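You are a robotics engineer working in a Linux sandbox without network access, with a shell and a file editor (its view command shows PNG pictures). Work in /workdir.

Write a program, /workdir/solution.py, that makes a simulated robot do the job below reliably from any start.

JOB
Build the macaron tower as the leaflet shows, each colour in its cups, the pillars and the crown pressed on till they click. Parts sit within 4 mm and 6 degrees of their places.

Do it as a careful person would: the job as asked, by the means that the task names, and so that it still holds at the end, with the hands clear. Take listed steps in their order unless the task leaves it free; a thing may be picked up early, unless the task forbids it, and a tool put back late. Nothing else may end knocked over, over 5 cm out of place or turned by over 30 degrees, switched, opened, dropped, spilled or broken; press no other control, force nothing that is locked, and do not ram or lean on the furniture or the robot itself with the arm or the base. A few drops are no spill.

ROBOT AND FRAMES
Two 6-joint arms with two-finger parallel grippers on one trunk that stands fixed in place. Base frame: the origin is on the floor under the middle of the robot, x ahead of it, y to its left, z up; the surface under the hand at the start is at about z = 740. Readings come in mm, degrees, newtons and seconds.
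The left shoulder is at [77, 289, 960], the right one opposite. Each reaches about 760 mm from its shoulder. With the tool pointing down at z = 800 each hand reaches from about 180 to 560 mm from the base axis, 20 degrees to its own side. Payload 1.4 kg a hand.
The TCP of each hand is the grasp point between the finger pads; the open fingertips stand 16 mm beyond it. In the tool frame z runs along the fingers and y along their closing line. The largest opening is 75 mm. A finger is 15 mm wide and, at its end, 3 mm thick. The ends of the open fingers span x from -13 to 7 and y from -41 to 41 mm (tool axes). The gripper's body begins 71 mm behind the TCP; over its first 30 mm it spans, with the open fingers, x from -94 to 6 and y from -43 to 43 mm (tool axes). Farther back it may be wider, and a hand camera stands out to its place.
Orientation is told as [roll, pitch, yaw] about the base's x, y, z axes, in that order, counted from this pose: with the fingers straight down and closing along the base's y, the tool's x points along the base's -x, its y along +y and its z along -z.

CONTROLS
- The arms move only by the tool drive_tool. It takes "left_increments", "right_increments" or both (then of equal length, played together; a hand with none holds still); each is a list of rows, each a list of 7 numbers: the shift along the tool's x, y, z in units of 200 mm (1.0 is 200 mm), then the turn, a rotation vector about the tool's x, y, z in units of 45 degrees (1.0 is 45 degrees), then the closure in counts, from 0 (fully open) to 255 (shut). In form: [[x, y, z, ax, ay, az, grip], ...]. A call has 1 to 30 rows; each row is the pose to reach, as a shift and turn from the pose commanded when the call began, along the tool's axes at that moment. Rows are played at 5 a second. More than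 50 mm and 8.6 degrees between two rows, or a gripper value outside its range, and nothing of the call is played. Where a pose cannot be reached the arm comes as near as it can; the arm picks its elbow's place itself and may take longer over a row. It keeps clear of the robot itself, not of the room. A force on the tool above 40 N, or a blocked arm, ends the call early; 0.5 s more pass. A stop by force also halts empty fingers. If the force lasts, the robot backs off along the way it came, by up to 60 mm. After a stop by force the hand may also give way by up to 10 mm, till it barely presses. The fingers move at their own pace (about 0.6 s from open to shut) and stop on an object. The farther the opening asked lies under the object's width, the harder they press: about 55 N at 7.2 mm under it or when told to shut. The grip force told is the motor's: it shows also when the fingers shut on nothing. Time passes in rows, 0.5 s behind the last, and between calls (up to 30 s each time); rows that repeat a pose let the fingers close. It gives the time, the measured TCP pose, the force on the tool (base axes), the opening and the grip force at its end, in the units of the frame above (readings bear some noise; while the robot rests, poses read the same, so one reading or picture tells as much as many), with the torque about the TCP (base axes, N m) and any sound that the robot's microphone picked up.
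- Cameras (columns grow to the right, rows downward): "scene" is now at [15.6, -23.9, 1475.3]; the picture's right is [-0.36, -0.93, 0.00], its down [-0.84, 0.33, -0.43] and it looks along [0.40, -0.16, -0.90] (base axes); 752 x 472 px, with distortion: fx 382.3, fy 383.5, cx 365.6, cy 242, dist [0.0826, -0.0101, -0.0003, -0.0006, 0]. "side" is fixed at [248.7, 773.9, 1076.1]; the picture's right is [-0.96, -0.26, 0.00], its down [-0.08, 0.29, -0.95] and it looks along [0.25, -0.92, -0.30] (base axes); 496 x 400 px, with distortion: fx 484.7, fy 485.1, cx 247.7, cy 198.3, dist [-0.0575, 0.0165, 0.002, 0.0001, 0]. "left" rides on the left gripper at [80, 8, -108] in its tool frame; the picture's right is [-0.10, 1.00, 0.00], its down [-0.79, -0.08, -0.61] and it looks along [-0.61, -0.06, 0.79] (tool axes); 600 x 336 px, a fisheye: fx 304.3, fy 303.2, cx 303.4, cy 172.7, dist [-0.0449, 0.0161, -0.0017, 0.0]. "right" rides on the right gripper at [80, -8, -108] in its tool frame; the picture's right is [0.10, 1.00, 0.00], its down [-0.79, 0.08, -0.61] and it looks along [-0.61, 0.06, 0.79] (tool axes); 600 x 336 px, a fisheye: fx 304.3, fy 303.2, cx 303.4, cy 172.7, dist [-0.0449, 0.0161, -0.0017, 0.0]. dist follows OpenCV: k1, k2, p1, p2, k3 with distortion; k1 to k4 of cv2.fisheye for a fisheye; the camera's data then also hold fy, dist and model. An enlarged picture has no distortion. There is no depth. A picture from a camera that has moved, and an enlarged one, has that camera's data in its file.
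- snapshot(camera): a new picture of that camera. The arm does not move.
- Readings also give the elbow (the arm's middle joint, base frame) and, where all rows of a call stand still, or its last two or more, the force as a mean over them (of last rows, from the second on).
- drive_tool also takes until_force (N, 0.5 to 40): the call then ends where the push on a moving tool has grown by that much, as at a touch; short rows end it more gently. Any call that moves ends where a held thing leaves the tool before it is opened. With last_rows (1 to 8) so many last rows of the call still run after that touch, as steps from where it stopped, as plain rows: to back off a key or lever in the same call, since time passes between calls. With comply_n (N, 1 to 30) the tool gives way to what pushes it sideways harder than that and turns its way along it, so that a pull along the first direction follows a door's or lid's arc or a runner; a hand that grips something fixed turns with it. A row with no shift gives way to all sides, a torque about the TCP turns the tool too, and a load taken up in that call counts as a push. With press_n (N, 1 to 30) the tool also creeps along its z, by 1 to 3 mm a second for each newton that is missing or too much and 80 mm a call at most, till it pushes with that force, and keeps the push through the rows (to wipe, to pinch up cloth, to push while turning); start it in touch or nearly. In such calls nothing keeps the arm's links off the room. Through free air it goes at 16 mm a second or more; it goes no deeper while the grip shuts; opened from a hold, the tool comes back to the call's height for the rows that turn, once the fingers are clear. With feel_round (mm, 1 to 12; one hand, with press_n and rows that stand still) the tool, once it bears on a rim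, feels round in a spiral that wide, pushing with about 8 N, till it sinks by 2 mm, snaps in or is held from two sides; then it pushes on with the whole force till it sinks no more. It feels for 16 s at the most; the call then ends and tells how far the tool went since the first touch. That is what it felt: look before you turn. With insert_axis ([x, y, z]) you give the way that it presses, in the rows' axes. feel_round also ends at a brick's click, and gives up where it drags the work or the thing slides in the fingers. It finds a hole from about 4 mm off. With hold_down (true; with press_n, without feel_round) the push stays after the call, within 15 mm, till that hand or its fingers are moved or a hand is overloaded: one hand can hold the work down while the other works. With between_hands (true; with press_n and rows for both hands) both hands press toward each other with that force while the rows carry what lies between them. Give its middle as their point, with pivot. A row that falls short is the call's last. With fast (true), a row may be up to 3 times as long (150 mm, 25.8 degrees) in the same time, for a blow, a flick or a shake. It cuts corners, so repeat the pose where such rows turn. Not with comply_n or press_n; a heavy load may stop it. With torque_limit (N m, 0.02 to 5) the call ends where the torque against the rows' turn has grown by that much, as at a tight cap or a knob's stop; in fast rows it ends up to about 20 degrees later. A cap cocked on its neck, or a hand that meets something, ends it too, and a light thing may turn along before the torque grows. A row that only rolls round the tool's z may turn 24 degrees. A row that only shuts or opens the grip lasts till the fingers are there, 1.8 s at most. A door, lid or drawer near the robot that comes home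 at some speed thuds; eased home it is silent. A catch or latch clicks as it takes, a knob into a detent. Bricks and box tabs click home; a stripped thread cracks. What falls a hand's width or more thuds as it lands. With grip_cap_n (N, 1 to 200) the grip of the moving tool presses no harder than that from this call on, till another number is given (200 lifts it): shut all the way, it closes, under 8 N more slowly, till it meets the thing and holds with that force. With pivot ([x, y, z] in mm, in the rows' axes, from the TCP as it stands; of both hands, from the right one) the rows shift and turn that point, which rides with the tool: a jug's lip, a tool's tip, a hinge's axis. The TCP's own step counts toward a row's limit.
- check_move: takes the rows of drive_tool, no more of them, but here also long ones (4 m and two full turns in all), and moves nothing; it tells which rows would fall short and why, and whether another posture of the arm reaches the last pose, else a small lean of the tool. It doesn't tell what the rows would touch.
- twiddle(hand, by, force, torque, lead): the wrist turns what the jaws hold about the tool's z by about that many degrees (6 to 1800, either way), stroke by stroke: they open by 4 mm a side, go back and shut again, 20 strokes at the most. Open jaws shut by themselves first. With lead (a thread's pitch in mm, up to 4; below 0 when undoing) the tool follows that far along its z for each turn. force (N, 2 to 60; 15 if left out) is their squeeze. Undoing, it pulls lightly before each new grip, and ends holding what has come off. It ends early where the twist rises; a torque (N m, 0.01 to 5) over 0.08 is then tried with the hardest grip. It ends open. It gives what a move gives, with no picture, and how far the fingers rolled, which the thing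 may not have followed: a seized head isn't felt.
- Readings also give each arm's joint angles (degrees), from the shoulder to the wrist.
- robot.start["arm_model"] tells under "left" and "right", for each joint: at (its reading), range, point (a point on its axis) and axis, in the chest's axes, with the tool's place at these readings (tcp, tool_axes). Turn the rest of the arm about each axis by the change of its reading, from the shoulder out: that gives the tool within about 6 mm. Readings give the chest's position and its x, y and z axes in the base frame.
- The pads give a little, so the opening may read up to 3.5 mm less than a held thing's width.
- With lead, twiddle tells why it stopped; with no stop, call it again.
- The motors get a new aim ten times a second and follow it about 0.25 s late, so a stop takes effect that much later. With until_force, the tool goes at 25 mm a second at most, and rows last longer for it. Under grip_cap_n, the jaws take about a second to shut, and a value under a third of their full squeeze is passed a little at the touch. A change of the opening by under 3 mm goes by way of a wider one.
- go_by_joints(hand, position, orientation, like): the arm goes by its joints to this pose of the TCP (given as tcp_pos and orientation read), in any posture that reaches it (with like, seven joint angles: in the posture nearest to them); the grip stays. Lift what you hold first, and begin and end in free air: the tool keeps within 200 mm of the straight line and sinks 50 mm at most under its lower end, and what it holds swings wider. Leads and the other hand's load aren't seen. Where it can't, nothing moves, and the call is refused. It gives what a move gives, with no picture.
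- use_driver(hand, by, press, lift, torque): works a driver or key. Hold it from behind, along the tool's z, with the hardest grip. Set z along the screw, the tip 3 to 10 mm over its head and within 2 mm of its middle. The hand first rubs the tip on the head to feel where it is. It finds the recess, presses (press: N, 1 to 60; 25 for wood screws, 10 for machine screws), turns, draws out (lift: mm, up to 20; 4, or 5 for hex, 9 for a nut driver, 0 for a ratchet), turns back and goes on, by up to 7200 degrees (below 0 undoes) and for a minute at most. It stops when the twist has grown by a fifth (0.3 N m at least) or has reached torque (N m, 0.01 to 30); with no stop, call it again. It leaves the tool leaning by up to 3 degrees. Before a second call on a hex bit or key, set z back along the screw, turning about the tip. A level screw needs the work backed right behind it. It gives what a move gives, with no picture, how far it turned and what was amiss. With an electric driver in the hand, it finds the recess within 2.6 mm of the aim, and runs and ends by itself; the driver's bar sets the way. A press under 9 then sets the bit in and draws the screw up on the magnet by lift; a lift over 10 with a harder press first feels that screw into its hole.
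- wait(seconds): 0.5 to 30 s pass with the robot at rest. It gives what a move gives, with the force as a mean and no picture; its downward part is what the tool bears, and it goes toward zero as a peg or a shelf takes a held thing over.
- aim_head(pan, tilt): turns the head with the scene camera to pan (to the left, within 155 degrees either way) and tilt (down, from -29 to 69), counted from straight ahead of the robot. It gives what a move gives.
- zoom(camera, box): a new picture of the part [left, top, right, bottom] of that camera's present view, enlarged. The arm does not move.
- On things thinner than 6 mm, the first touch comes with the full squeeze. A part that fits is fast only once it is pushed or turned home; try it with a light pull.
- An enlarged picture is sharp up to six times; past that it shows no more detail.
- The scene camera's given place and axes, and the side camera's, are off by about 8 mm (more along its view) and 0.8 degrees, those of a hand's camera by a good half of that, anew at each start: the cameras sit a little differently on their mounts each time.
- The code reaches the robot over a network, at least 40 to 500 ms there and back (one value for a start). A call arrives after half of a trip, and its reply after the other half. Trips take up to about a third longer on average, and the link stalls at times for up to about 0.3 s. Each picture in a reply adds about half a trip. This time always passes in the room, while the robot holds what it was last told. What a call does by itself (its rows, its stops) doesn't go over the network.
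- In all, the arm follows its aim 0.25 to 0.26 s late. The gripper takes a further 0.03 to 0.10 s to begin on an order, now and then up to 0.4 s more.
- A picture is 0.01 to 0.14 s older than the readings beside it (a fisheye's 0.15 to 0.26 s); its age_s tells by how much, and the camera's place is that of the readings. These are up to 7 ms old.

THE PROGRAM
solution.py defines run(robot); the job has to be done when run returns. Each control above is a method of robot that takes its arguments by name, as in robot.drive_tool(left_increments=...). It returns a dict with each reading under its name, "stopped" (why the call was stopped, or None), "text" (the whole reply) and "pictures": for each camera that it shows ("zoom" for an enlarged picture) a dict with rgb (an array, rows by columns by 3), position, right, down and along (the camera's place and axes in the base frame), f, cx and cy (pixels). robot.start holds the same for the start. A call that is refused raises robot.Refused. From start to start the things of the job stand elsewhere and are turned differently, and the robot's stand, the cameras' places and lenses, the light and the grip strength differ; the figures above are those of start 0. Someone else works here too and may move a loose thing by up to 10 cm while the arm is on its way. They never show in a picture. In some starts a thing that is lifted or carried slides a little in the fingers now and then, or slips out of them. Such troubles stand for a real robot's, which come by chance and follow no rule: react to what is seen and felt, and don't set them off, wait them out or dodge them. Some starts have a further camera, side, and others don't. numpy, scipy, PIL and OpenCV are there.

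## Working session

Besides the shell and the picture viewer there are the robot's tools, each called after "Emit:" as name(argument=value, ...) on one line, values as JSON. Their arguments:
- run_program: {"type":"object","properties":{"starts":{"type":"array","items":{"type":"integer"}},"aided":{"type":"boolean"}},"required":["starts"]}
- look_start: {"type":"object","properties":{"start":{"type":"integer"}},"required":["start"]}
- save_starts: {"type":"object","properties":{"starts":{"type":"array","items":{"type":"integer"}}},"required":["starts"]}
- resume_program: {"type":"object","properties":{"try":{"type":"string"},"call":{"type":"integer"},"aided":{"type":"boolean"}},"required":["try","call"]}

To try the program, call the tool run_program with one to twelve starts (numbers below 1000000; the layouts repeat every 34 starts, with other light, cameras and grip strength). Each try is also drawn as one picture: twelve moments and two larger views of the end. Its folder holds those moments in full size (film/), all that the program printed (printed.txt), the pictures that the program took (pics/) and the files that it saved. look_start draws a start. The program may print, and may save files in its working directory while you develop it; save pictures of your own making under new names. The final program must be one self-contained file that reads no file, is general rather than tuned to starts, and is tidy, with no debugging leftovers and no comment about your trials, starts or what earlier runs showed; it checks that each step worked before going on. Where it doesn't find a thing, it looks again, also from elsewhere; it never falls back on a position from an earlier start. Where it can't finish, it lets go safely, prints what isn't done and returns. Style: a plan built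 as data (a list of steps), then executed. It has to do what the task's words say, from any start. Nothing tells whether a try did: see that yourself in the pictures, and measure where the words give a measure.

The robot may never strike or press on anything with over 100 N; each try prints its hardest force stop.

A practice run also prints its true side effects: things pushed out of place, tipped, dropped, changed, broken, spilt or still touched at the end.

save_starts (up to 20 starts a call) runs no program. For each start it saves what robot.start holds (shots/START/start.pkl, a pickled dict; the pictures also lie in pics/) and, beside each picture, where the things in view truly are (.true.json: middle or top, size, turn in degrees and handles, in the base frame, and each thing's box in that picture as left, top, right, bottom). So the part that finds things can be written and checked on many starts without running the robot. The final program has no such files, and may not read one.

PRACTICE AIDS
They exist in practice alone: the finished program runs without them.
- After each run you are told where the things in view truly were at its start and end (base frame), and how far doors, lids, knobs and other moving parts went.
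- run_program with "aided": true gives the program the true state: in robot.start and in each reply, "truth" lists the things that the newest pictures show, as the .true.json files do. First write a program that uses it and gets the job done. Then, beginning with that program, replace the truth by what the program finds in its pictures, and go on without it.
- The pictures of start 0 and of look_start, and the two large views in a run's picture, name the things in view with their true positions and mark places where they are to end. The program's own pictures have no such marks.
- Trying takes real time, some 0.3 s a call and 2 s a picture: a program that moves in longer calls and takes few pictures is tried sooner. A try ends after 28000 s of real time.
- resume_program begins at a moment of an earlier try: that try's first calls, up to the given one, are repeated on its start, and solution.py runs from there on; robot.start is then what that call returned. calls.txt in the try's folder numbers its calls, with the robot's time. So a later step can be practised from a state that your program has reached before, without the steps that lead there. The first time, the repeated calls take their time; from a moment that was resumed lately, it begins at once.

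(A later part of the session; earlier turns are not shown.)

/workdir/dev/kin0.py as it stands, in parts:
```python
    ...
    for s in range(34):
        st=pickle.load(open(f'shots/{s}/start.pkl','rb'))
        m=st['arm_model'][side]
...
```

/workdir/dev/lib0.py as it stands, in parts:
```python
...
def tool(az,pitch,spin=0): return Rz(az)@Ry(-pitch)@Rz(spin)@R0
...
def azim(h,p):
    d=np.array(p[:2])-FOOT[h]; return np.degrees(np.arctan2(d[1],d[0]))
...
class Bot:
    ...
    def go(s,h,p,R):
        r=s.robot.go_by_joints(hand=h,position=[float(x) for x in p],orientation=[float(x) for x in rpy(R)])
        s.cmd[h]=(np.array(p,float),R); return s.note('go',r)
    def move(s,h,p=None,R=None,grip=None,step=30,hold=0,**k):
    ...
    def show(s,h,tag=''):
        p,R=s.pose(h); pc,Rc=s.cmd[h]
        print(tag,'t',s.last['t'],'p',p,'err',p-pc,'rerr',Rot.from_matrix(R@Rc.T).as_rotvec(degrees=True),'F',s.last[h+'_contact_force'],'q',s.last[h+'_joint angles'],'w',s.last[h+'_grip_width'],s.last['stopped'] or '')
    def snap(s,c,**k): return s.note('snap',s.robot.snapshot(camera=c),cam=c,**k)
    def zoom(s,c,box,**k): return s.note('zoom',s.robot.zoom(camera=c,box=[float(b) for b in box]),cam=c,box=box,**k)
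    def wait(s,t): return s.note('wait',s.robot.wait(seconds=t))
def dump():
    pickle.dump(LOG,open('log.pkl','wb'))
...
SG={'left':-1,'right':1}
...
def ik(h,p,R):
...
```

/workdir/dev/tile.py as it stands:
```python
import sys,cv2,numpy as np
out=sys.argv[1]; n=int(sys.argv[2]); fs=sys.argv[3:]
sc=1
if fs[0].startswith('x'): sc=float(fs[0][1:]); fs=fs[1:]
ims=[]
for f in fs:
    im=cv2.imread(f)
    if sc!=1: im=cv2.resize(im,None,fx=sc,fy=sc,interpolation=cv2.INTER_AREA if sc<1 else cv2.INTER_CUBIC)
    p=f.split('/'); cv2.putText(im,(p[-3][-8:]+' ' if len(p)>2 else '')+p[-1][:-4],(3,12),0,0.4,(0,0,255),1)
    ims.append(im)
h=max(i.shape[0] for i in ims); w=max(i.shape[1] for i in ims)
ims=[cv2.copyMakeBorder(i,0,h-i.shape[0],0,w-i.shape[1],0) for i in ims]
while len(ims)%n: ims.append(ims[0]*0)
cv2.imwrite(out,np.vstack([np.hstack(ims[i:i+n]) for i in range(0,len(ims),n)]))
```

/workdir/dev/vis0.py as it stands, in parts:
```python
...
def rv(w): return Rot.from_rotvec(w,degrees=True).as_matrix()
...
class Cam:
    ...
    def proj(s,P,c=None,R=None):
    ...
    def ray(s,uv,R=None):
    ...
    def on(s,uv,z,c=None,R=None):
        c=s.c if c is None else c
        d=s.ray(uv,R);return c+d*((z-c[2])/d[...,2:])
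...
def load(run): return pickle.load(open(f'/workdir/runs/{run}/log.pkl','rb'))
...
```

Emit:
run_program(starts=[0])

```text
start 0: the program ran to its end; ended at 32 s after 32 calls; force stops 0; side effects: none; picture: runs/009_start0/film.png
truly, at the start (base frame, mm): tower base middle [411.0, -205.0, 762.0], turned -93.0 degrees; large tier middle [350.0, -520.0, 751.0], turned -10.0 degrees; small tier middle [588.0, -599.0, 751.0], turned 65.0 degrees; pink display macaron middle [358.0, 138.0, 757.0], turned -20.0 degrees; yellow display macaron middle [569.0, 234.0, 753.0], turned 107.0 degrees; pink display macaron middle [660.0, 197.0, 753.0], turned 171.0 degrees; yellow display macaron middle [402.0, 30.0, 757.0], turned -178.0 degrees; pink display macaron middle [438.0, -53.0, 753.0], turned 47.0 degrees; yellow display macaron middle [687.0, 12.0, 753.0], turned -34.0 degrees; green display macaron middle [424.0, 90.0, 757.0], turned -164.0 degrees; brown display macaron middle [354.0, 276.0, 753.0], turned 60.0 degrees; green display macaron middle [675.0, 103.0, 753.0], turned -19.0 degrees; brown display macaron middle [264.0, -95.0, 753.0], turned 61.0 degrees; purple display macaron middle [271.0, 276.0, 753.0], turned 70.0 degrees; purple display macaron middle [534.0, 23.0, 757.0], turned 132.0 degrees; purple display macaron middle [536.0, 118.0, 757.0], turned 45.0 degrees
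truly, at the end (base frame, mm): tower base middle [411.0, -205.0, 762.0], turned -93.0 degrees; large tier middle [350.0, -520.0, 751.0], turned -10.0 degrees; small tier middle [588.0, -599.0, 751.0], turned 65.0 degrees; pink display macaron middle [358.0, 138.0, 757.0], turned -20.0 degrees; yellow display macaron middle [569.0, 234.0, 753.0], turned 107.0 degrees; pink display macaron middle [660.0, 197.0, 753.0], turned 171.0 degrees; yellow display macaron middle [402.0, 30.0, 757.0], turned -178.0 degrees; pink display macaron middle [438.0, -53.0, 753.0], turned 47.0 degrees; yellow display macaron middle [687.0, 12.0, 753.0], turned -34.0 degrees; green display macaron middle [424.0, 90.0, 757.0], turned -164.0 degrees; brown display macaron middle [354.0, 276.0, 753.0], turned 60.0 degrees; green display macaron middle [675.0, 103.0, 753.0], turned -19.0 degrees; brown display macaron middle [264.0, -95.0, 753.0], turned 61.0 degrees; purple display macaron middle [271.0, 276.0, 753.0], turned 70.0 degrees; purple display macaron middle [534.0, 23.0, 757.0], turned 132.0 degrees; purple display macaron middle [536.0, 118.0, 757.0], turned 45.0 degrees
 t 6.3 p [ 329.7 -518.9  992. ] err [-0.3  1.1  2. ] rerr [-0.3  0.   0.4] F [-2.6, 1.9, -1.4] q [-36.8, 26.7, 0.0, 68.7, 84.4, 90.2, -17.3] w 75.2 
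 t 8.2 p [ 331.  -520.6 1047.3] err [ 1.  -0.6 -2.7] rerr [ 0.2  0.8 -0. ] F [2.7, -1.6, 0.8] q [-40.7, 6.4, 0.0, 82.9, 67.8, 81.7, -19.0] w 75.2 
 t 11.3 p [ 329.5 -231.2 1010.7] err [-0.5 -1.2  0.7] rerr [-0.3 -0.1  0.3] F [-0.7, -0.7, -1.5] q [12.6, 11.0, 0.0, 85.4, 83.5, 90.3, 12.3] w 75.2 
 t 13.2 p [ 329.8 -230.1 1050.9] err [-0.2 -0.1  0.9] rerr [ 0.2  0.4 -0. ] F [0.8, 0.0, 1.3] q [16.1, -9.3, 0.0, 97.5, 67.9, 96.5, 14.7] w 75.2 
 t 14.9 p [ 328.8 -229.9 1080.8] err [-1.2  0.1  0.8] rerr [0.4 0.4 0.1] F [0.5, 0.5, 1.5] q [20.6, -25.0, 0.0, 109.0, 53.2, 104.0, 15.2] w 75.2 
 t 16.2 p [ 329.6 -230.5 1050.9] err [-0.4 -0.5  0.9] rerr [0.2 0.3 0.1] F [1.5, 0.4, 1.9] q [22.0, -31.0, 0.0, 122.0, 41.4, 106.4, 14.7] w 75.2 
 t 19.7 p [ 330.9 -517.5  861.9] err [0.9 2.5 1.9] rerr [ 0.1 -0.4  0. ] F [-0.1, 0.4, -0.2] q [-38.5, 30.2, 0.0, 93.4, 56.1, 89.7, -3.5] w 75.2 
 t 21.6 p [ 332.2 -420.6  897.3] err [ 2.2 -0.6 -2.7] rerr [0.2 0.2 0.1] F [1.3, -1.8, -0.3] q [-23.4, 18.0, 0.0, 102.8, 59.5, 89.9, -3.5] w 75.2 
 t 23.6 p [ 439.4 -381.3  862.7] err [-0.6 -1.3  2.7] rerr [ 0.1 -0.5  0.1] F [-2.7, -0.3, 0.3] q [-12.4, 38.8, 0.0, 79.2, 61.5, 89.8, 2.5] w 75.2 
 t 30.1 p [ 329.8  149.2 1001. ] err [-0.2 -0.8  1. ] rerr [-0.8 -0.   0.1] F [0.0, -0.6, 0.6] q [25.3, 16.7, 0.0, 80.6, 82.4, 89.3, 25.4] w 74.9 
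 t 32.0 p [ 330.4  149.9 1049.9] err [ 0.4 -0.1 -0.1] rerr [-0.1  0.5 -0. ] F [1.7, -1.0, 1.6] q [31.8, -1.4, 0.0, 90.3, 69.8, 102.6, 29.5] w 74.9
```

```bash
cd /workdir; ls runs/009_start0/pics/*.png | xargs -n1 basename | tr '\n' ' '; python3 dev/tile.py dev/t.png 3 $(ls runs/009_start0/pics/*zoom.png | sed -n '1,6p');python3 dev/tile.py dev/t2.png 3 x0.8 $(ls runs/009_start0/pics/*_right.png | sed -n '2,6p')  $(ls runs/009_start0/pics/*_left.png | sed -n '2,3p')
```

```text
000_left.png 000_right.png 000_scene.png 000_side.png 003_zoom.png 004_zoom.png 005_zoom.png 006_zoom.png 007_zoom.png 008_zoom.png 009_zoom.png 012_right.png 014_right.png 016_right.png 019_right.png 021_right.png 023_zoom.png 026_zoom.png 028_zoom.png 030_zoom.png 034_left.png 037_left.png 
```

View /workdir/dev/t.png

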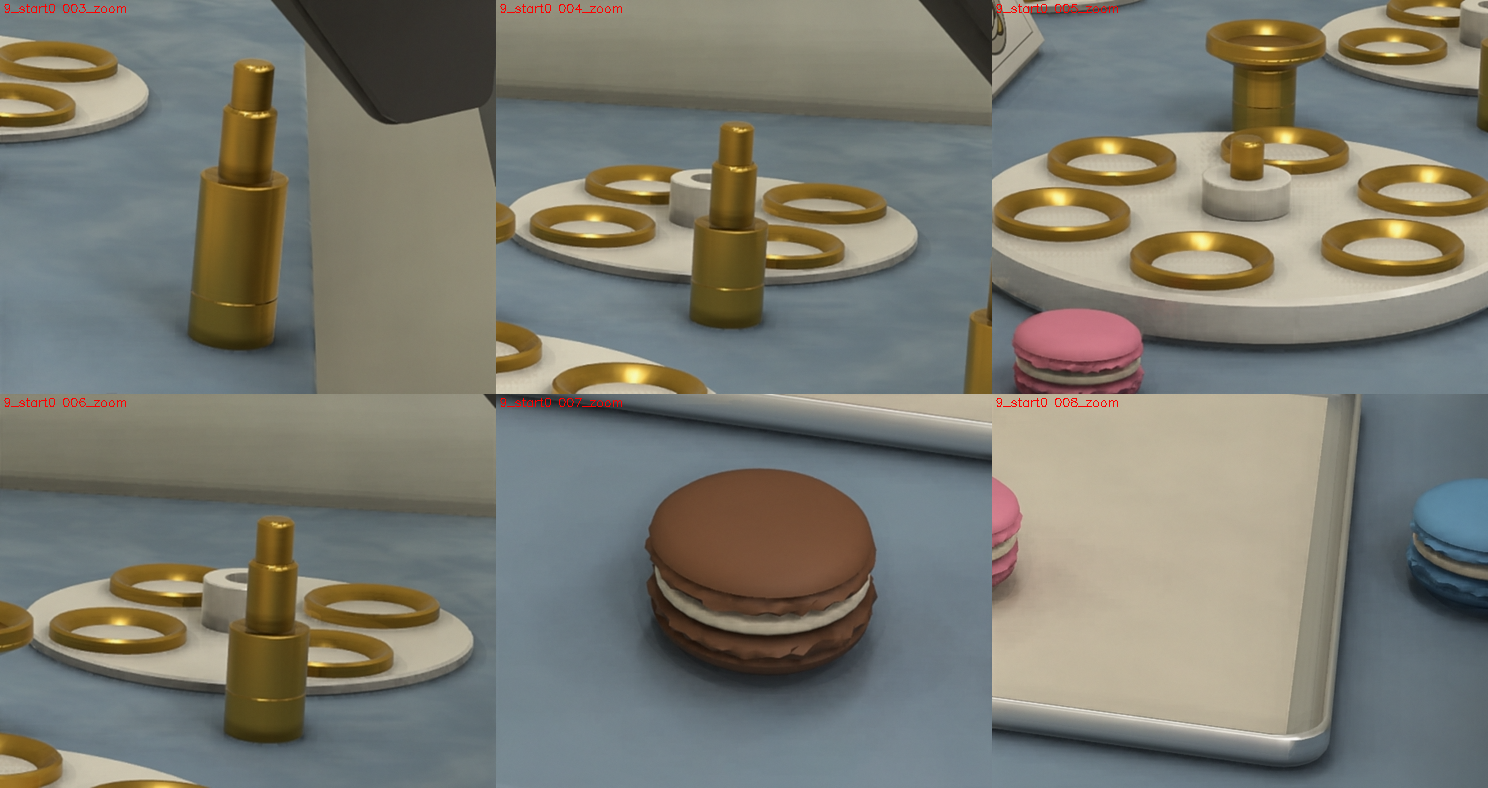

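View /workdir/dev/t2.png

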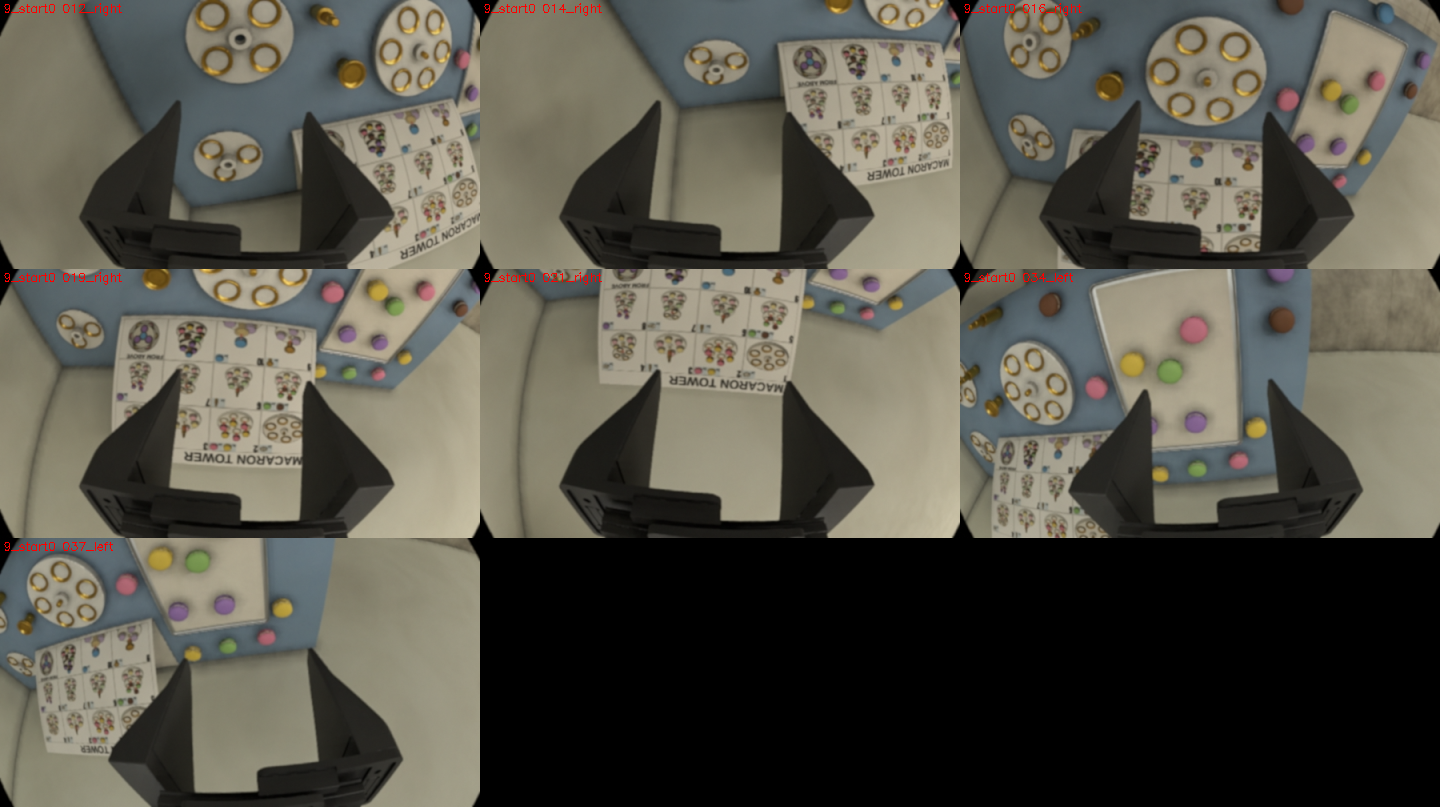

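```bash
cd /workdir; cat > dev/a3.py <<'E'
import sys;sys.path.insert(0,'dev')
from vis0 import *
import json
def ld(f):
    p=json.load(open(f+'.json'));p['rgb']=cv2.imread(f+'.png')[...,::-1];return Cam(p)
c=ld('runs/004_start0/pics/013_zoom');off=np.array([411-402.6,-205+212.2,0])
pl=c.on([1066-752,707-472],740)+off;cr=c.on([934-752,597-472],740)+off;print('short',pl,'crown',cr)
c=Cam(pickle.load(open('shots/0/start.pkl','rb'))['pictures']['scene']);print('long',c.on([430,275],740),c.on([381,208],752))
def prof(f,xy,pts,ox=0,oy=0):
    c=ld('runs/009_start0/pics/'+f);o=[]
    for u,v,w in pts:
        d=c.ray([u-ox,v-oy]);t=np.linalg.norm(np.array(xy)-c.c[:2])/np.hypot(*d[:2]);P=c.c+d*t
        o.append((P[2],w*((P-c.c)@c.R[:,2])/c.f[0]))
    o=np.array(o);o[:,0]-=o[0,0];print(f,o.round(1).tolist())
prof('003_zoom',[240,-250],[(232,336,87),(234,292,87),(245,178,88),(250,113,55),(254,66,42)])
prof('006_zoom',pl[:2],[(264,731,80),(265,690,80),(268,626,81),(273,566,51),(276,522,39)],0,394)
prof('005_zoom',[411,-205],[(1246,206,88),(1247,177,88),(1247,141,33)],992)
prof('005_zoom',cr[:2],[(1264,125,63),(1264,100,63),(1265,68,63),(1266,48,120),(1266,36,120)],992)
prof('006_zoom',[350,-520],[(245,620,85),(246,578,85),(246,578,42)],0,394)
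prof('007_zoom',[354,276],[(762,528,222),(762,560,232)],496,394)
# leaflet rectified
c=ld('runs/004_start0/pics/004_zoom');Q=np.float32([[110,109],[599,11],[630,333],[188,455]])
A,B=c.on(Q[3],742)+off,c.on(Q[2],742)+off;print('leaflet foot',A,B,np.linalg.norm(A-B))
e=(B-A)/np.linalg.norm(B-A)
for q,P in ((Q[0],A),(Q[1],B)):
    d=c.ray(q);t=((P-off-c.c)@e)/(d@e);T=c.c+off+d*t;print('top',T,np.linalg.norm(T-P),np.degrees(np.arctan2(np.hypot(*(T-P)[:2]),(T-P)[2])))
H=cv2.getPerspectiveTransform(Q,np.float32([[0,0],[1600,0],[1600,1200],[0,1200]]))
out=np.zeros((1200,1600,3),'u1')
for f in ('004','005','006','008','009','010','011'):
    z=ld(f'runs/004_start0/pics/{f}_zoom');K=lambda c:np.array([[c.f[0],0,c.pp[0]],[0,c.f[1],c.pp[1]],[0,0,1]])
    M=H@K(c)@c.R.T@z.R@np.linalg.inv(K(z));w=cv2.warpPerspective(z.rgb[...,::-1].copy(),M,(1600,1200));m=cv2.erode((w.sum(-1)>0).astype('u1'),np.ones((5,5)))>0;out[m]=w[m]
cv2.imwrite('dev/leaflet.png',cv2.convertScaleAbs(out,alpha=1.5))
E
python3 dev/a3.py
```

```text
short [ 331.97 -398.83  740.  ] crown [ 426.64 -357.51  740.  ]
long [ 227.79 -247.59  740.  ] [ 404.21 -211.11  752.  ]
003_zoom [[0.0, 27.0], [14.3, 26.9], [51.0, 26.9], [71.5, 16.7], [86.2, 12.7]]
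006_zoom [[0.0, 26.1], [13.9, 26.1], [35.3, 26.2], [55.3, 16.4], [69.8, 12.5]]
005_zoom [[0.0, 31.3], [10.8, 31.2], [24.1, 11.7]]
005_zoom [[0.0, 25.6], [10.5, 25.6], [24.0, 25.5], [32.3, 48.4], [37.3, 48.4]]
006_zoom [[0.0, 30.4], [15.4, 30.3], [15.4, 15.0]]
007_zoom [[0.0, 39.5], [-6.5, 41.4]]
leaflet foot [544.97 -43.74 742.  ] [ 546.73 -464.03  742.  ] 420.301814145038
top [706.91 -43.06 991.31] 297.2948855976894 33.00651205712867
top [ 700.59 -463.39  999.07] 299.59416631764685 30.902083115216456
```

View /workdir/dev/leaflet.png

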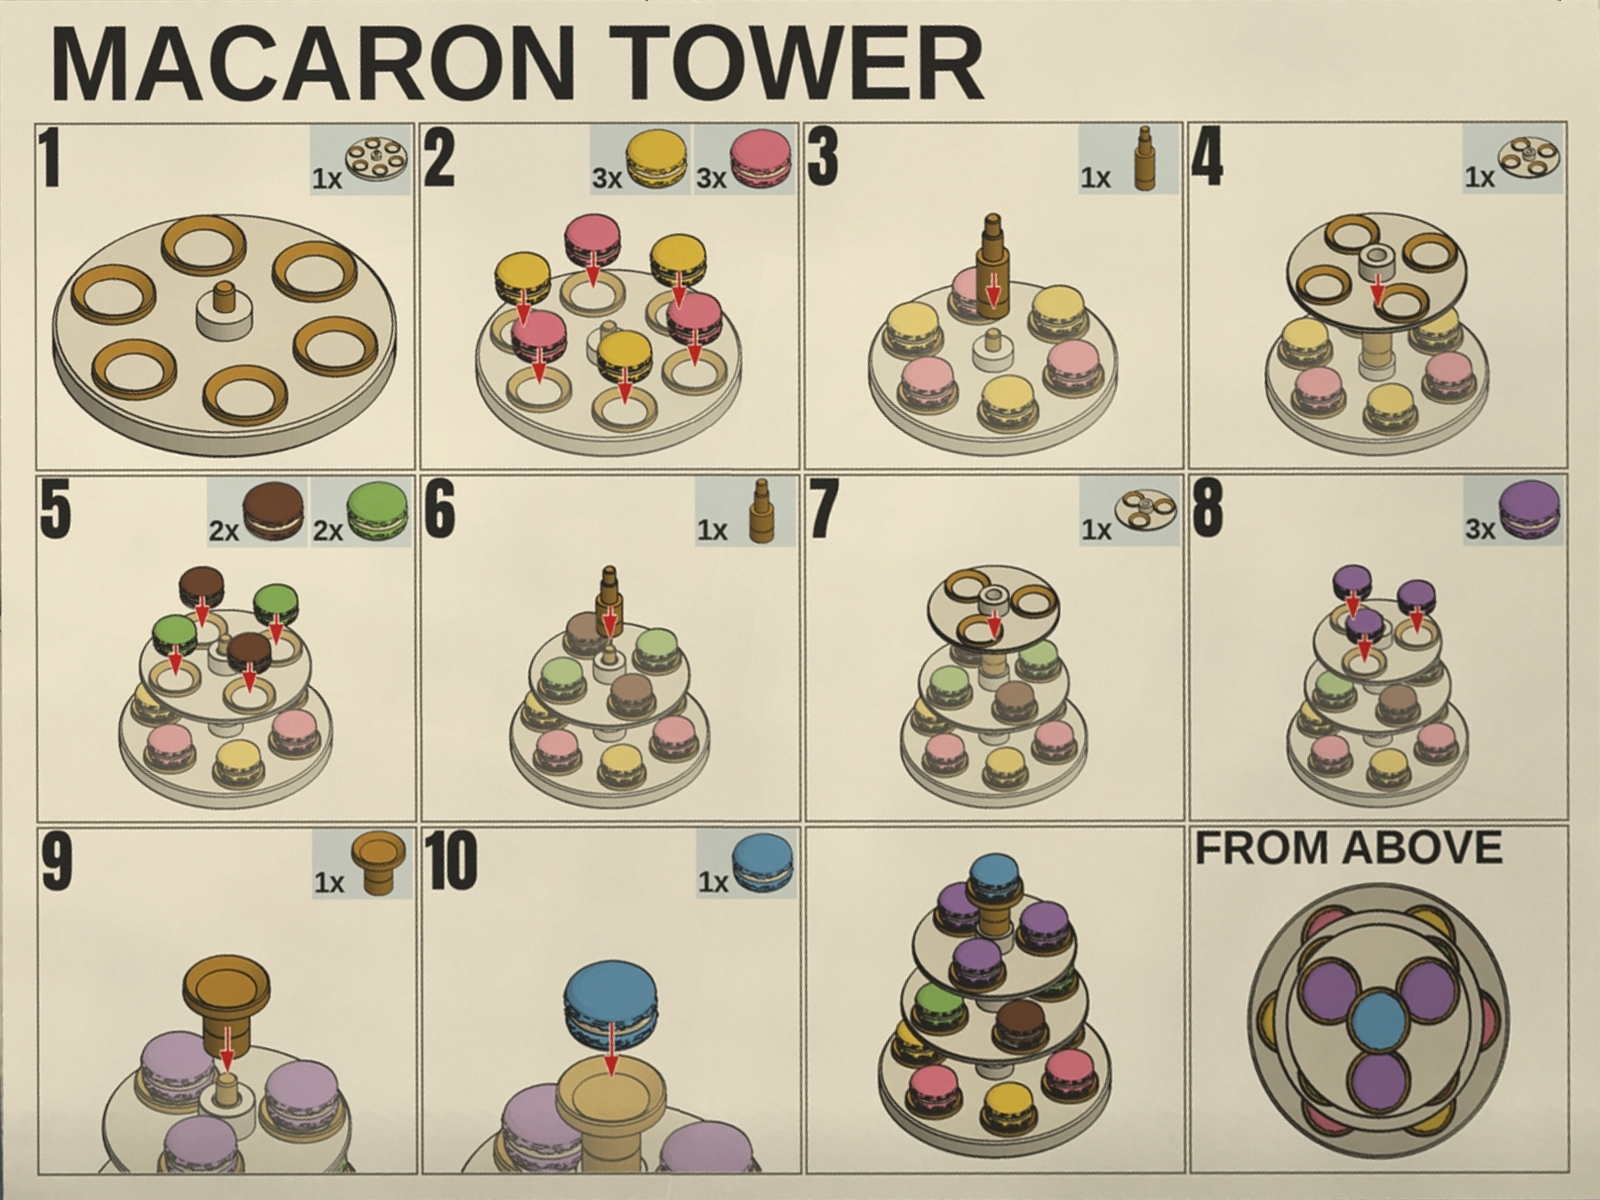

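```bash
cd /workdir
cat > dev/e4.py <<'E'
def camdir(h,p,R,P):
    c=p+R@[80,-8*SG[h],-108]; d=R.T@(P-c); return np.linalg.norm(d),np.degrees(np.arctan2(-d[0],d[2])),np.degrees(np.arctan2(d[1],np.hypot(d[0],d[2])))
def run(robot):
    b=Bot(robot); t0=time.time()
    T={t['name']:np.array(t['centre']) for t in robot.start['truth']}; B=T['tower base']
    park={'right':[260,-470,990],'left':[260,470,990]}
    for h in park: b.go(h,park[h],tool(0,0))
    rng=np.random.default_rng(1)
    for h,poses in (('right',[([230,-520,1000],-15,0),([330,-560,1040],-15,22),([330,-200,1040],0,22),([230,-200,1000],0,0)]),('left',[([230,170,1000],0,0),([340,150,1040],0,22)])):
        for p,az,pitch in poses:
            b.move(h,p,tool(az,pitch),hold=1,step=45); b.snap(h,tag='survey')
            if p==[330,-200,1040]: b.zoom(h,[150,0,450,300],tag='leaflet')
            if p in([230,-520,1000],[230,170,1000]): b.zoom(h,[170,60,430,320],tag='fingers')
        n=0
        while CAL and n<16:
            p=np.array([rng.uniform(220,B[0]+60),B[1]+rng.uniform(-300,330),rng.uniform(880,1000)])
            R=tool(azim(h,p)+rng.uniform(-25,25),rng.uniform(-15,45),rng.uniform(-95,95))
            q=ik(h,p,R)
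            if q is None or abs(q[5])>105 or (h=='left' and p[1]<-200) or (h=='right' and p[1]>120): continue
            D,a,l=camdir(h,p,R,B)
            if D>380 or not 15<a<32 or abs(l)>35 or (p+R@[88,0,-119])[0]<190: continue
            b.go(h,p,R); b.wait(0.5); b.snap(h,tag='cal'); n+=1
        b.go(h,park[h],tool(0,0))
    print('wall',time.time()-t0)
    dump()
CAL=True
E
cat dev/lib0.py dev/e4.py > solution.py
```

```text
(no output)
```

Emit:
run_program(starts=[0,1,4], aided=true)

```text
start 0: the program ran to its end; ended at 107 s after 115 calls; force stops 0; side effects: none; picture: runs/010_start0/film.png
truly, at the start (base frame, mm): tower base middle [411.0, -205.0, 762.0], turned -93.0 degrees; large tier middle [350.0, -520.0, 751.0], turned -10.0 degrees; small tier middle [588.0, -599.0, 751.0], turned 65.0 degrees; pink display macaron middle [358.0, 138.0, 757.0], turned -20.0 degrees; yellow display macaron middle [569.0, 234.0, 753.0], turned 107.0 degrees; pink display macaron middle [660.0, 197.0, 753.0], turned 171.0 degrees; yellow display macaron middle [402.0, 30.0, 757.0], turned -178.0 degrees; pink display macaron middle [438.0, -53.0, 753.0], turned 47.0 degrees; yellow display macaron middle [687.0, 12.0, 753.0], turned -34.0 degrees; green display macaron middle [424.0, 90.0, 757.0], turned -164.0 degrees; brown display macaron middle [354.0, 276.0, 753.0], turned 60.0 degrees; green display macaron middle [675.0, 103.0, 753.0], turned -19.0 degrees; brown display macaron middle [264.0, -95.0, 753.0], turned 61.0 degrees; purple display macaron middle [271.0, 276.0, 753.0], turned 70.0 degrees; purple display macaron middle [534.0, 23.0, 757.0], turned 132.0 degrees; purple display macaron middle [536.0, 118.0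, 757.0], turned 45.0 degrees
truly, at the end (base frame, mm): tower base middle [411.0, -205.0, 762.0], turned -93.0 degrees; large tier middle [350.0, -520.0, 751.0], turned -10.0 degrees; small tier middle [588.0, -599.0, 751.0], turned 65.0 degrees; pink display macaron middle [358.0, 138.0, 757.0], turned -20.0 degrees; yellow display macaron middle [569.0, 234.0, 753.0], turned 107.0 degrees; pink display macaron middle [660.0, 197.0, 753.0], turned 171.0 degrees; yellow display macaron middle [402.0, 30.0, 757.0], turned -178.0 degrees; pink display macaron middle [438.0, -53.0, 753.0], turned 47.0 degrees; yellow display macaron middle [687.0, 12.0, 753.0], turned -34.0 degrees; green display macaron middle [424.0, 90.0, 757.0], turned -164.0 degrees; brown display macaron middle [354.0, 276.0, 753.0], turned 60.0 degrees; green display macaron middle [675.0, 103.0, 753.0], turned -19.0 degrees; brown display macaron middle [264.0, -95.0, 753.0], turned 61.0 degrees; purple display macaron middle [271.0, 276.0, 753.0], turned 70.0 degrees; purple display macaron middle [534.0, 23.0, 757.0], turned 132.0 degrees; purple display macaron middle [536.0, 118.0, 757.0], turned 45.0 degrees
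wall 131.16065764427185

start 1: the program ran to its end; ended at 148 s after 115 calls; force stops 0; side effects: none; picture: runs/010_start1/film.png
truly, at the start (base frame, mm): tower base middle [460.0, -205.0, 762.0], turned -90.0 degrees; large tier middle [429.0, -554.0, 751.0], turned -105.0 degrees; small tier middle [624.0, -591.0, 751.0], turned -83.0 degrees; pink display macaron middle [450.0, 22.0, 757.0], turned 97.0 degrees; yellow display macaron middle [315.0, -70.0, 753.0], turned -138.0 degrees; pink display macaron middle [423.0, -57.0, 753.0], turned 135.0 degrees; yellow display macaron middle [343.0, 86.0, 757.0], turned -172.0 degrees; pink display macaron middle [699.0, 38.0, 753.0], turned 94.0 degrees; yellow display macaron middle [562.0, 289.0, 753.0], turned 63.0 degrees; green display macaron middle [283.0, 68.0, 753.0], turned 99.0 degrees; brown display macaron middle [665.0, 254.0, 753.0], turned 154.0 degrees; green display macaron middle [620.0, 105.0, 757.0], turned 1.0 degrees; brown display macaron middle [599.0, 174.0, 757.0], turned -13.0 degrees; purple display macaron middle [527.0, -63.0, 753.0], turned 149.0 degrees; purple display macaron middle [373.0, 228.0, 755.0], turned -126.0 degrees; purple display macaron middle [458.0, 266.0, 753.0], turned 72.0 degrees
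truly, at the end (base frame, mm): tower base middle [460.0, -205.0, 762.0], turned -90.0 degrees; large tier middle [429.0, -554.0, 751.0], turned -105.0 degrees; small tier middle [624.0, -591.0, 751.0], turned -83.0 degrees; pink display macaron middle [450.0, 22.0, 757.0], turned 97.0 degrees; yellow display macaron middle [315.0, -70.0, 753.0], turned -138.0 degrees; pink display macaron middle [423.0, -57.0, 753.0], turned 135.0 degrees; yellow display macaron middle [343.0, 86.0, 757.0], turned -172.0 degrees; pink display macaron middle [699.0, 38.0, 753.0], turned 94.0 degrees; yellow display macaron middle [562.0, 289.0, 753.0], turned 63.0 degrees; green display macaron middle [283.0, 68.0, 753.0], turned 99.0 degrees; brown display macaron middle [665.0, 254.0, 753.0], turned 154.0 degrees; green display macaron middle [620.0, 105.0, 757.0], turned 1.0 degrees; brown display macaron middle [599.0, 174.0, 757.0], turned -13.0 degrees; purple display macaron middle [527.0, -63.0, 753.0], turned 149.0 degrees; purple display macaron middle [373.0, 228.0, 755.0], turned -126.0 degrees; purple display macaron middle [458.0, 266.0, 753.0], turned 72.0 degrees
wall 152.89120054244995

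start 4: the program ran to its end; ended at 100 s after 115 calls; force stops 0; side effects: none; picture: runs/010_start4/film.png
truly, at the start (base frame, mm): tower base middle [466.0, -200.0, 762.0], turned -96.0 degrees; large tier middle [387.0, -632.0, 751.0], turned -101.0 degrees; small tier middle [645.0, -597.0, 751.0], turned -105.0 degrees; pink display macaron middle [351.0, 162.0, 757.0], turned -90.0 degrees; yellow display macaron middle [356.0, 84.0, 757.0], turned -165.0 degrees; pink display macaron middle [589.0, 164.0, 757.0], turned -93.0 degrees; yellow display macaron middle [305.0, 259.0, 753.0], turned 121.0 degrees; pink display macaron middle [527.0, -48.0, 753.0], turned -156.0 degrees; yellow display macaron middle [626.0, 28.0, 757.0], turned 32.0 degrees; green display macaron middle [723.0, 71.0, 753.0], turned 137.0 degrees; brown display macaron middle [538.0, 277.0, 753.0], turned 49.0 degrees; green display macaron middle [648.0, 259.0, 753.0], turned 34.0 degrees; brown display macaron middle [457.0, 235.0, 753.0], turned -101.0 degrees; purple display macaron middle [557.0, 48.0, 757.0], turned 18.0 degrees; purple display macaron middle [302.0, -75.0, 753.0], turned 103.0 degrees; purple display macaron middle [397.0, -46.0, 753.0], turned 118.0 degrees
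truly, at the end (base frame, mm): tower base middle [466.0, -200.0, 762.0], turned -96.0 degrees; large tier middle [387.0, -632.0, 751.0], turned -101.0 degrees; small tier middle [645.0, -597.0, 751.0], turned -105.0 degrees; pink display macaron middle [351.0, 162.0, 757.0], turned -90.0 degrees; yellow display macaron middle [356.0, 84.0, 757.0], turned -165.0 degrees; pink display macaron middle [589.0, 164.0, 757.0], turned -93.0 degrees; yellow display macaron middle [305.0, 259.0, 753.0], turned 121.0 degrees; pink display macaron middle [527.0, -48.0, 753.0], turned -156.0 degrees; yellow display macaron middle [626.0, 28.0, 757.0], turned 32.0 degrees; green display macaron middle [723.0, 71.0, 753.0], turned 137.0 degrees; brown display macaron middle [538.0, 277.0, 753.0], turned 49.0 degrees; green display macaron middle [648.0, 259.0, 753.0], turned 34.0 degrees; brown display macaron middle [457.0, 235.0, 753.0], turned -101.0 degrees; purple display macaron middle [557.0, 48.0, 757.0], turned 18.0 degrees; purple display macaron middle [302.0, -75.0, 753.0], turned 103.0 degrees; purple display macaron middle [397.0, -46.0, 753.0], turned 118.0 degrees
wall 128.3733024597168
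```

```bash
cd /workdir; cat > dev/a4.py <<'E'
import sys;sys.path.insert(0,'dev')
from vis0 import *
L=load('010_start0');ims=[]
for e in L:
    if e.get('tag')=='fingers':
        c=Cam(e['r']['pictures']['zoom']);print(c.f,c.pp);ims.append(cv2.convertScaleAbs(c.rgb[...,::-1],alpha=2.2))
cv2.imwrite('dev/t.png',np.hstack(ims))
E
python3 dev/a4.py
```

```text
[588. 588.] [309.  253.7]
[588. 588.] [309.  253.7]
```

View /workdir/dev/t.png

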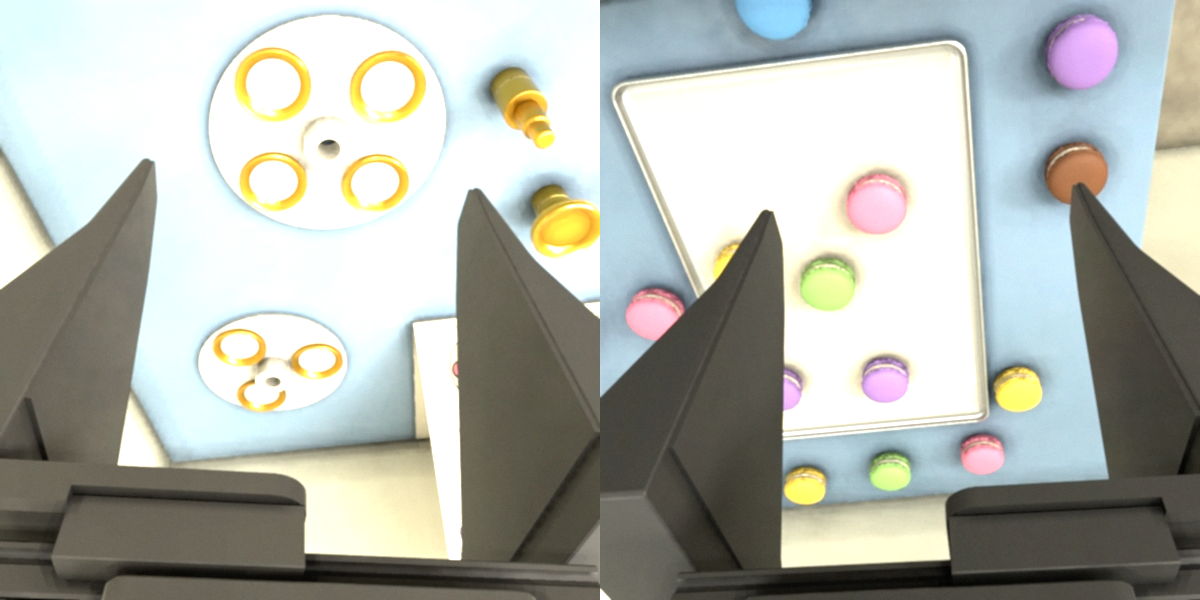

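```bash
cd /workdir; cat > dev/a5.py <<'E'
import sys;sys.path.insert(0,'dev')
from vis0 import *
from scipy.ndimage import distance_transform_edt as edt
np.set_printoptions(precision=2,suppress=True)
def nominal(h):
    s=1 if h=='right' else -1
    c=np.array([80,-8.*s,-108]);a=np.array([-.609,.0605*s,.791]);a/=np.linalg.norm(a);r=np.array([.0975*s,.995,0]);r-=a*(r@a);r/=np.linalg.norm(r)
    return c,np.array([r,np.cross(a,r),a]).T
data=[]
def sdf(cam):
    V=cv2.GaussianBlur(cam.rgb.max(-1).astype('f4'),(0,0),.8);a,b=np.percentile(V,[12,70]);m=V<.5*(a+b)
    return cv2.GaussianBlur((edt(~m)-edt(m)-.5*np.where(m,-1,1)).astype('f4'),(0,0),.7)
for s in (0,1,4):
    for e in load(f'010_start{s}'):
        if e.get('tag')=='fingers': c=Cam(e['r']['pictures']['zoom']);data.append((e['cam'],c,sdf(c),e['last'][e['cam']+'_grip_width']))
ZI=np.array([13,8,0,-10,-20,-30.]);ZO=np.array([15,8,0,-8,-16,-24,-32.])
def contour(k,w):
    xi,yo=k[:6],k[6:13];out=[]
    I=np.c_[np.r_[7,k[13],xi],np.zeros(8),np.r_[16,16,ZI]];O=np.c_[np.full(7,7.),yo,ZO];O=np.vstack([O[::-1],[[7,k[14],16]]]);P=np.vstack([O,I])
    P=np.vstack([a+(b-a)*t for a,b in zip(P[:-1],P[1:]) for t in (0,.25,.5,.75)]+[P[-1]])
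    P[:,1]+=w/2;return np.vstack([P,P*[1,-1,1]])
def res(h,cam,S,P,x):
    c,R=nominal(h);u=cam.proj(P,c+x[:3],rv(x[3:])@R);return map_coordinates(S,[u[:,1],u[:,0]],order=1,mode='nearest')
def fit(h,cam,S,P):
    g=[np.r_[a,b,c,0,0,0] for a in range(-9,10,3) for b in range(-9,10,3) for c in range(-9,10,3)]
    x=min(g,key=lambda x:np.minimum(abs(res(h,cam,S,P,x)),10).sum())
    r=least_squares(lambda x:np.r_[res(h,cam,S,P,x)/2,x[:3]/4,x[3:]/.3],x,loss='soft_l1',f_scale=.5);return r.x,np.median(abs(r.fun))*2
k=np.array([-11,-16,-24,-34,-44,-54, 3,5,7,10,13,16,20, -7,2.5]);X=np.array([fit(h,c,S,contour(k,w))[0] for h,c,S,w in data])
starts=[]
for s in range(34):
    st=pickle.load(open(f'shots/{s}/start.pkl','rb'))
    for h in ('left','right'): c=Cam(st['pictures'][h]);starts.append((h,c,sdf(c),st[h+'_grip_width']))
mean=X.mean(0)*0
for it in range(3):
    def f(v):
        x=v[15:].reshape(-1,6);o=[res(h,c,S,contour(v[:15],w),xx)/2 for (h,c,S,w),xx in zip(data,x)]
        return np.concatenate(o+[(x[:,:3]/4).ravel(),(x[:,3:]/.3).ravel()]+([(x.mean(0)-mean)[:3]*3] if it else []))
    r=least_squares(f,np.r_[k,X.ravel()],loss='soft_l1',f_scale=.5);k=r.x[:15];X=r.x[15:].reshape(-1,6)
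    F=[fit(h,c,S,contour(k,w)) for h,c,S,w in starts];Y=np.array([f[0] for f in F]);q=np.array([f[1] for f in F]);ok=q<.5
    print(k,np.median(abs(r.fun))*2,'\nmean',Y[ok].mean(0),'sd',Y[ok].std(0),ok.sum(), 'L',Y[::2][ok[::2]].mean(0),'R',Y[1::2][ok[1::2]].mean(0));mean=X.mean(0)-Y[ok].mean(0)
print(X);print(Y[[1,0,3,2,9,8]])
c,R=nominal('right');print('sd in cam axes',(Y[1::2][ok[1::2],:3]@R).std(0))
pickle.dump((k,X),open('dev/fing.pkl','wb'))
E
python3 dev/a5.py
```

```text
[-10.35 -15.17 -22.95 -32.44 -42.56 -52.59   2.65   4.33   5.7    7.33  10.81  14.23  19.52  -7.32   2.87] 1.5315620303153992 
mean [-5.82 -0.67  9.17  0.01 -0.43 -0.  ] sd [0. 0. 0. 0. 0. 0.] 1 L [nan nan nan nan nan nan] R [-5.82 -0.67  9.17  0.01 -0.43 -0.  ]
[ -9.85 -15.02 -20.87 -27.58 -33.31 -40.53   2.05   3.35   4.85   6.16   8.99  12.42  16.01  -9.21   1.59] 0.5731555223464966 
mean [-1.01  0.72  3.64  0.04 -0.01  0.03] sd [4.2  2.7  4.45 0.24 0.24 0.21] 46 L [-0.46  0.49  3.83 -0.07 -0.05  0.1 ] R [-1.48  0.92  3.49  0.14  0.03 -0.04]
[ -9.85 -15.02 -20.87 -27.58 -33.31 -40.53   2.05   3.35   4.85   6.16   8.99  12.42  16.01  -9.21   1.59] 0.5735372304916382 
mean [-1.01  0.72  3.64  0.04 -0.01  0.03] sd [4.2  2.7  4.45 0.24 0.24 0.21] 46 L [-0.46  0.49  3.83 -0.07 -0.05  0.1 ] R [-1.48  0.92  3.49  0.14  0.03 -0.04]
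[[-3.87 -1.98  4.74 -0.57 -0.35 -0.5 ]
 [ 3.77 -0.41  2.64  0.26 -0.25  1.12]
 [-0.52 -1.65 -3.02 -0.26 -0.16 -0.35]
 [ 4.79 -5.01 -0.64 -0.39  0.24  0.08]
 [ 1.81  0.33  1.14  0.14 -1.   -0.48]
 [-6.21  4.16  4.58  0.16  0.91 -0.36]]
[[-3.94 -0.05  0.97  0.17  0.19 -0.29]
 [ 3.29 -3.13  1.87 -0.16 -0.08 -0.04]
 [-0.66  0.19 -3.54  0.01  0.01  0.17]
 [ 4.77 -4.92 -0.87 -0.54  0.12  0.09]
 [ 0.8   1.08 -0.8   0.08 -0.04 -0.21]
 [-4.71  3.46  6.21 -0.25 -0.1  -0.47]]
sd in cam axes [2.41 3.08 5.6 ]/workdir/dev/a5.py:40: RuntimeWarning: Mean of empty slice.
  print(k,np.median(abs(r.fun))*2,'\nmean',Y[ok].mean(0),'sd',Y[ok].std(0),ok.sum(), 'L',Y[::2][ok[::2]].mean(0),'R',Y[1::2][ok[1::2]].mean(0));mean=X.mean(0)-Y[ok].mean(0)
numpy/_core/_methods.py:136: RuntimeWarning: invalid value encountered in divide
  ret = um.true_divide(
```

```bash
cd /workdir; sed -i "s/np.where(m,-1,1)).astype('f4')/np.where(m,-1,1)).astype('f8')/" dev/a5.py; cat >> dev/a5.py <<'E'
ims=[]
for (h,cam,S,w),x in list(zip(data,X))[2:4]:
    c,R=nominal(h);im=cam.rgb[...,::-1].copy()
    for u in cam.proj(contour(k,w),c+x[:3],rv(x[3:])@R): cv2.circle(im,(int(u[0]*8),int(u[1]*8)),10,(0,0,255),-1,cv2.LINE_AA,3)
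    ims.append(im[100:])
cv2.imwrite('dev/t.png',np.hstack(ims))
E
python3 dev/a5.py 2>&1 | grep -v Warn
```

```text
[ -6.35 -10.99 -17.88 -24.76 -30.89 -37.71   2.79   4.12   5.5    6.77   9.3   12.69  16.02  -2.67   2.36] 0.37617270018878346 
mean [-0.07  0.57  1.21 -0.    0.12  0.03] sd [4.19 2.55 4.49 0.21 0.17 0.24] 55 L [ 0.77  0.55  1.56 -0.1   0.08  0.1 ] R [-0.87  0.59  0.88  0.09  0.17 -0.03]
[ -6.18 -10.88 -17.71 -24.69 -30.86 -37.26   2.84   4.16   5.54   6.81   9.33  12.7   16.03  -2.52   2.42] 0.3894326260440817 
mean [ 0.06  0.56  1.05 -0.    0.13  0.03] sd [4.21 2.54 4.48 0.21 0.17 0.24] 56 L [ 0.81  0.56  1.47 -0.1   0.09  0.1 ] R [-0.64  0.56  0.67  0.08  0.17 -0.03]
[ -6.18 -10.88 -17.72 -24.7  -30.88 -37.27   2.84   4.15   5.54   6.79   9.3   12.67  16.    -2.51   2.42] 0.38488755007382597 
mean [-0.06  0.57  1.09 -0.    0.15  0.03] sd [4.2  2.56 4.49 0.21 0.18 0.24] 55 L [ 0.78  0.55  1.44 -0.1   0.1   0.1 ] R [-0.87  0.59  0.75  0.09  0.19 -0.03]
[[-3.72 -0.47  0.98 -0.13  0.41 -0.06]
 [ 3.86 -2.13 -1.56 -0.03  0.61  0.49]
 [-0.1  -0.37 -6.67  0.02  0.41  0.07]
 [ 4.65 -3.38 -4.34 -0.04  1.06  0.57]
 [ 1.01  1.24 -3.86  0.21  0.43 -0.05]
 [-4.17  3.82  3.57  0.12  0.42 -0.54]]
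[[-4.21  0.37  0.41  0.04  0.58  0.01]
 [ 4.36 -2.46 -0.9   0.03  0.05  0.1 ]
 [ 0.23 -0.09 -5.88 -0.04  0.16  0.09]
 [ 5.75 -3.46 -3.16 -0.1   0.25  0.42]
 [ 1.03  1.19 -2.49  0.12  0.29 -0.19]
 [-3.97  4.94  4.05  0.07  0.05  0.01]]
sd in cam axes [2.37 3.17 5.19]
```

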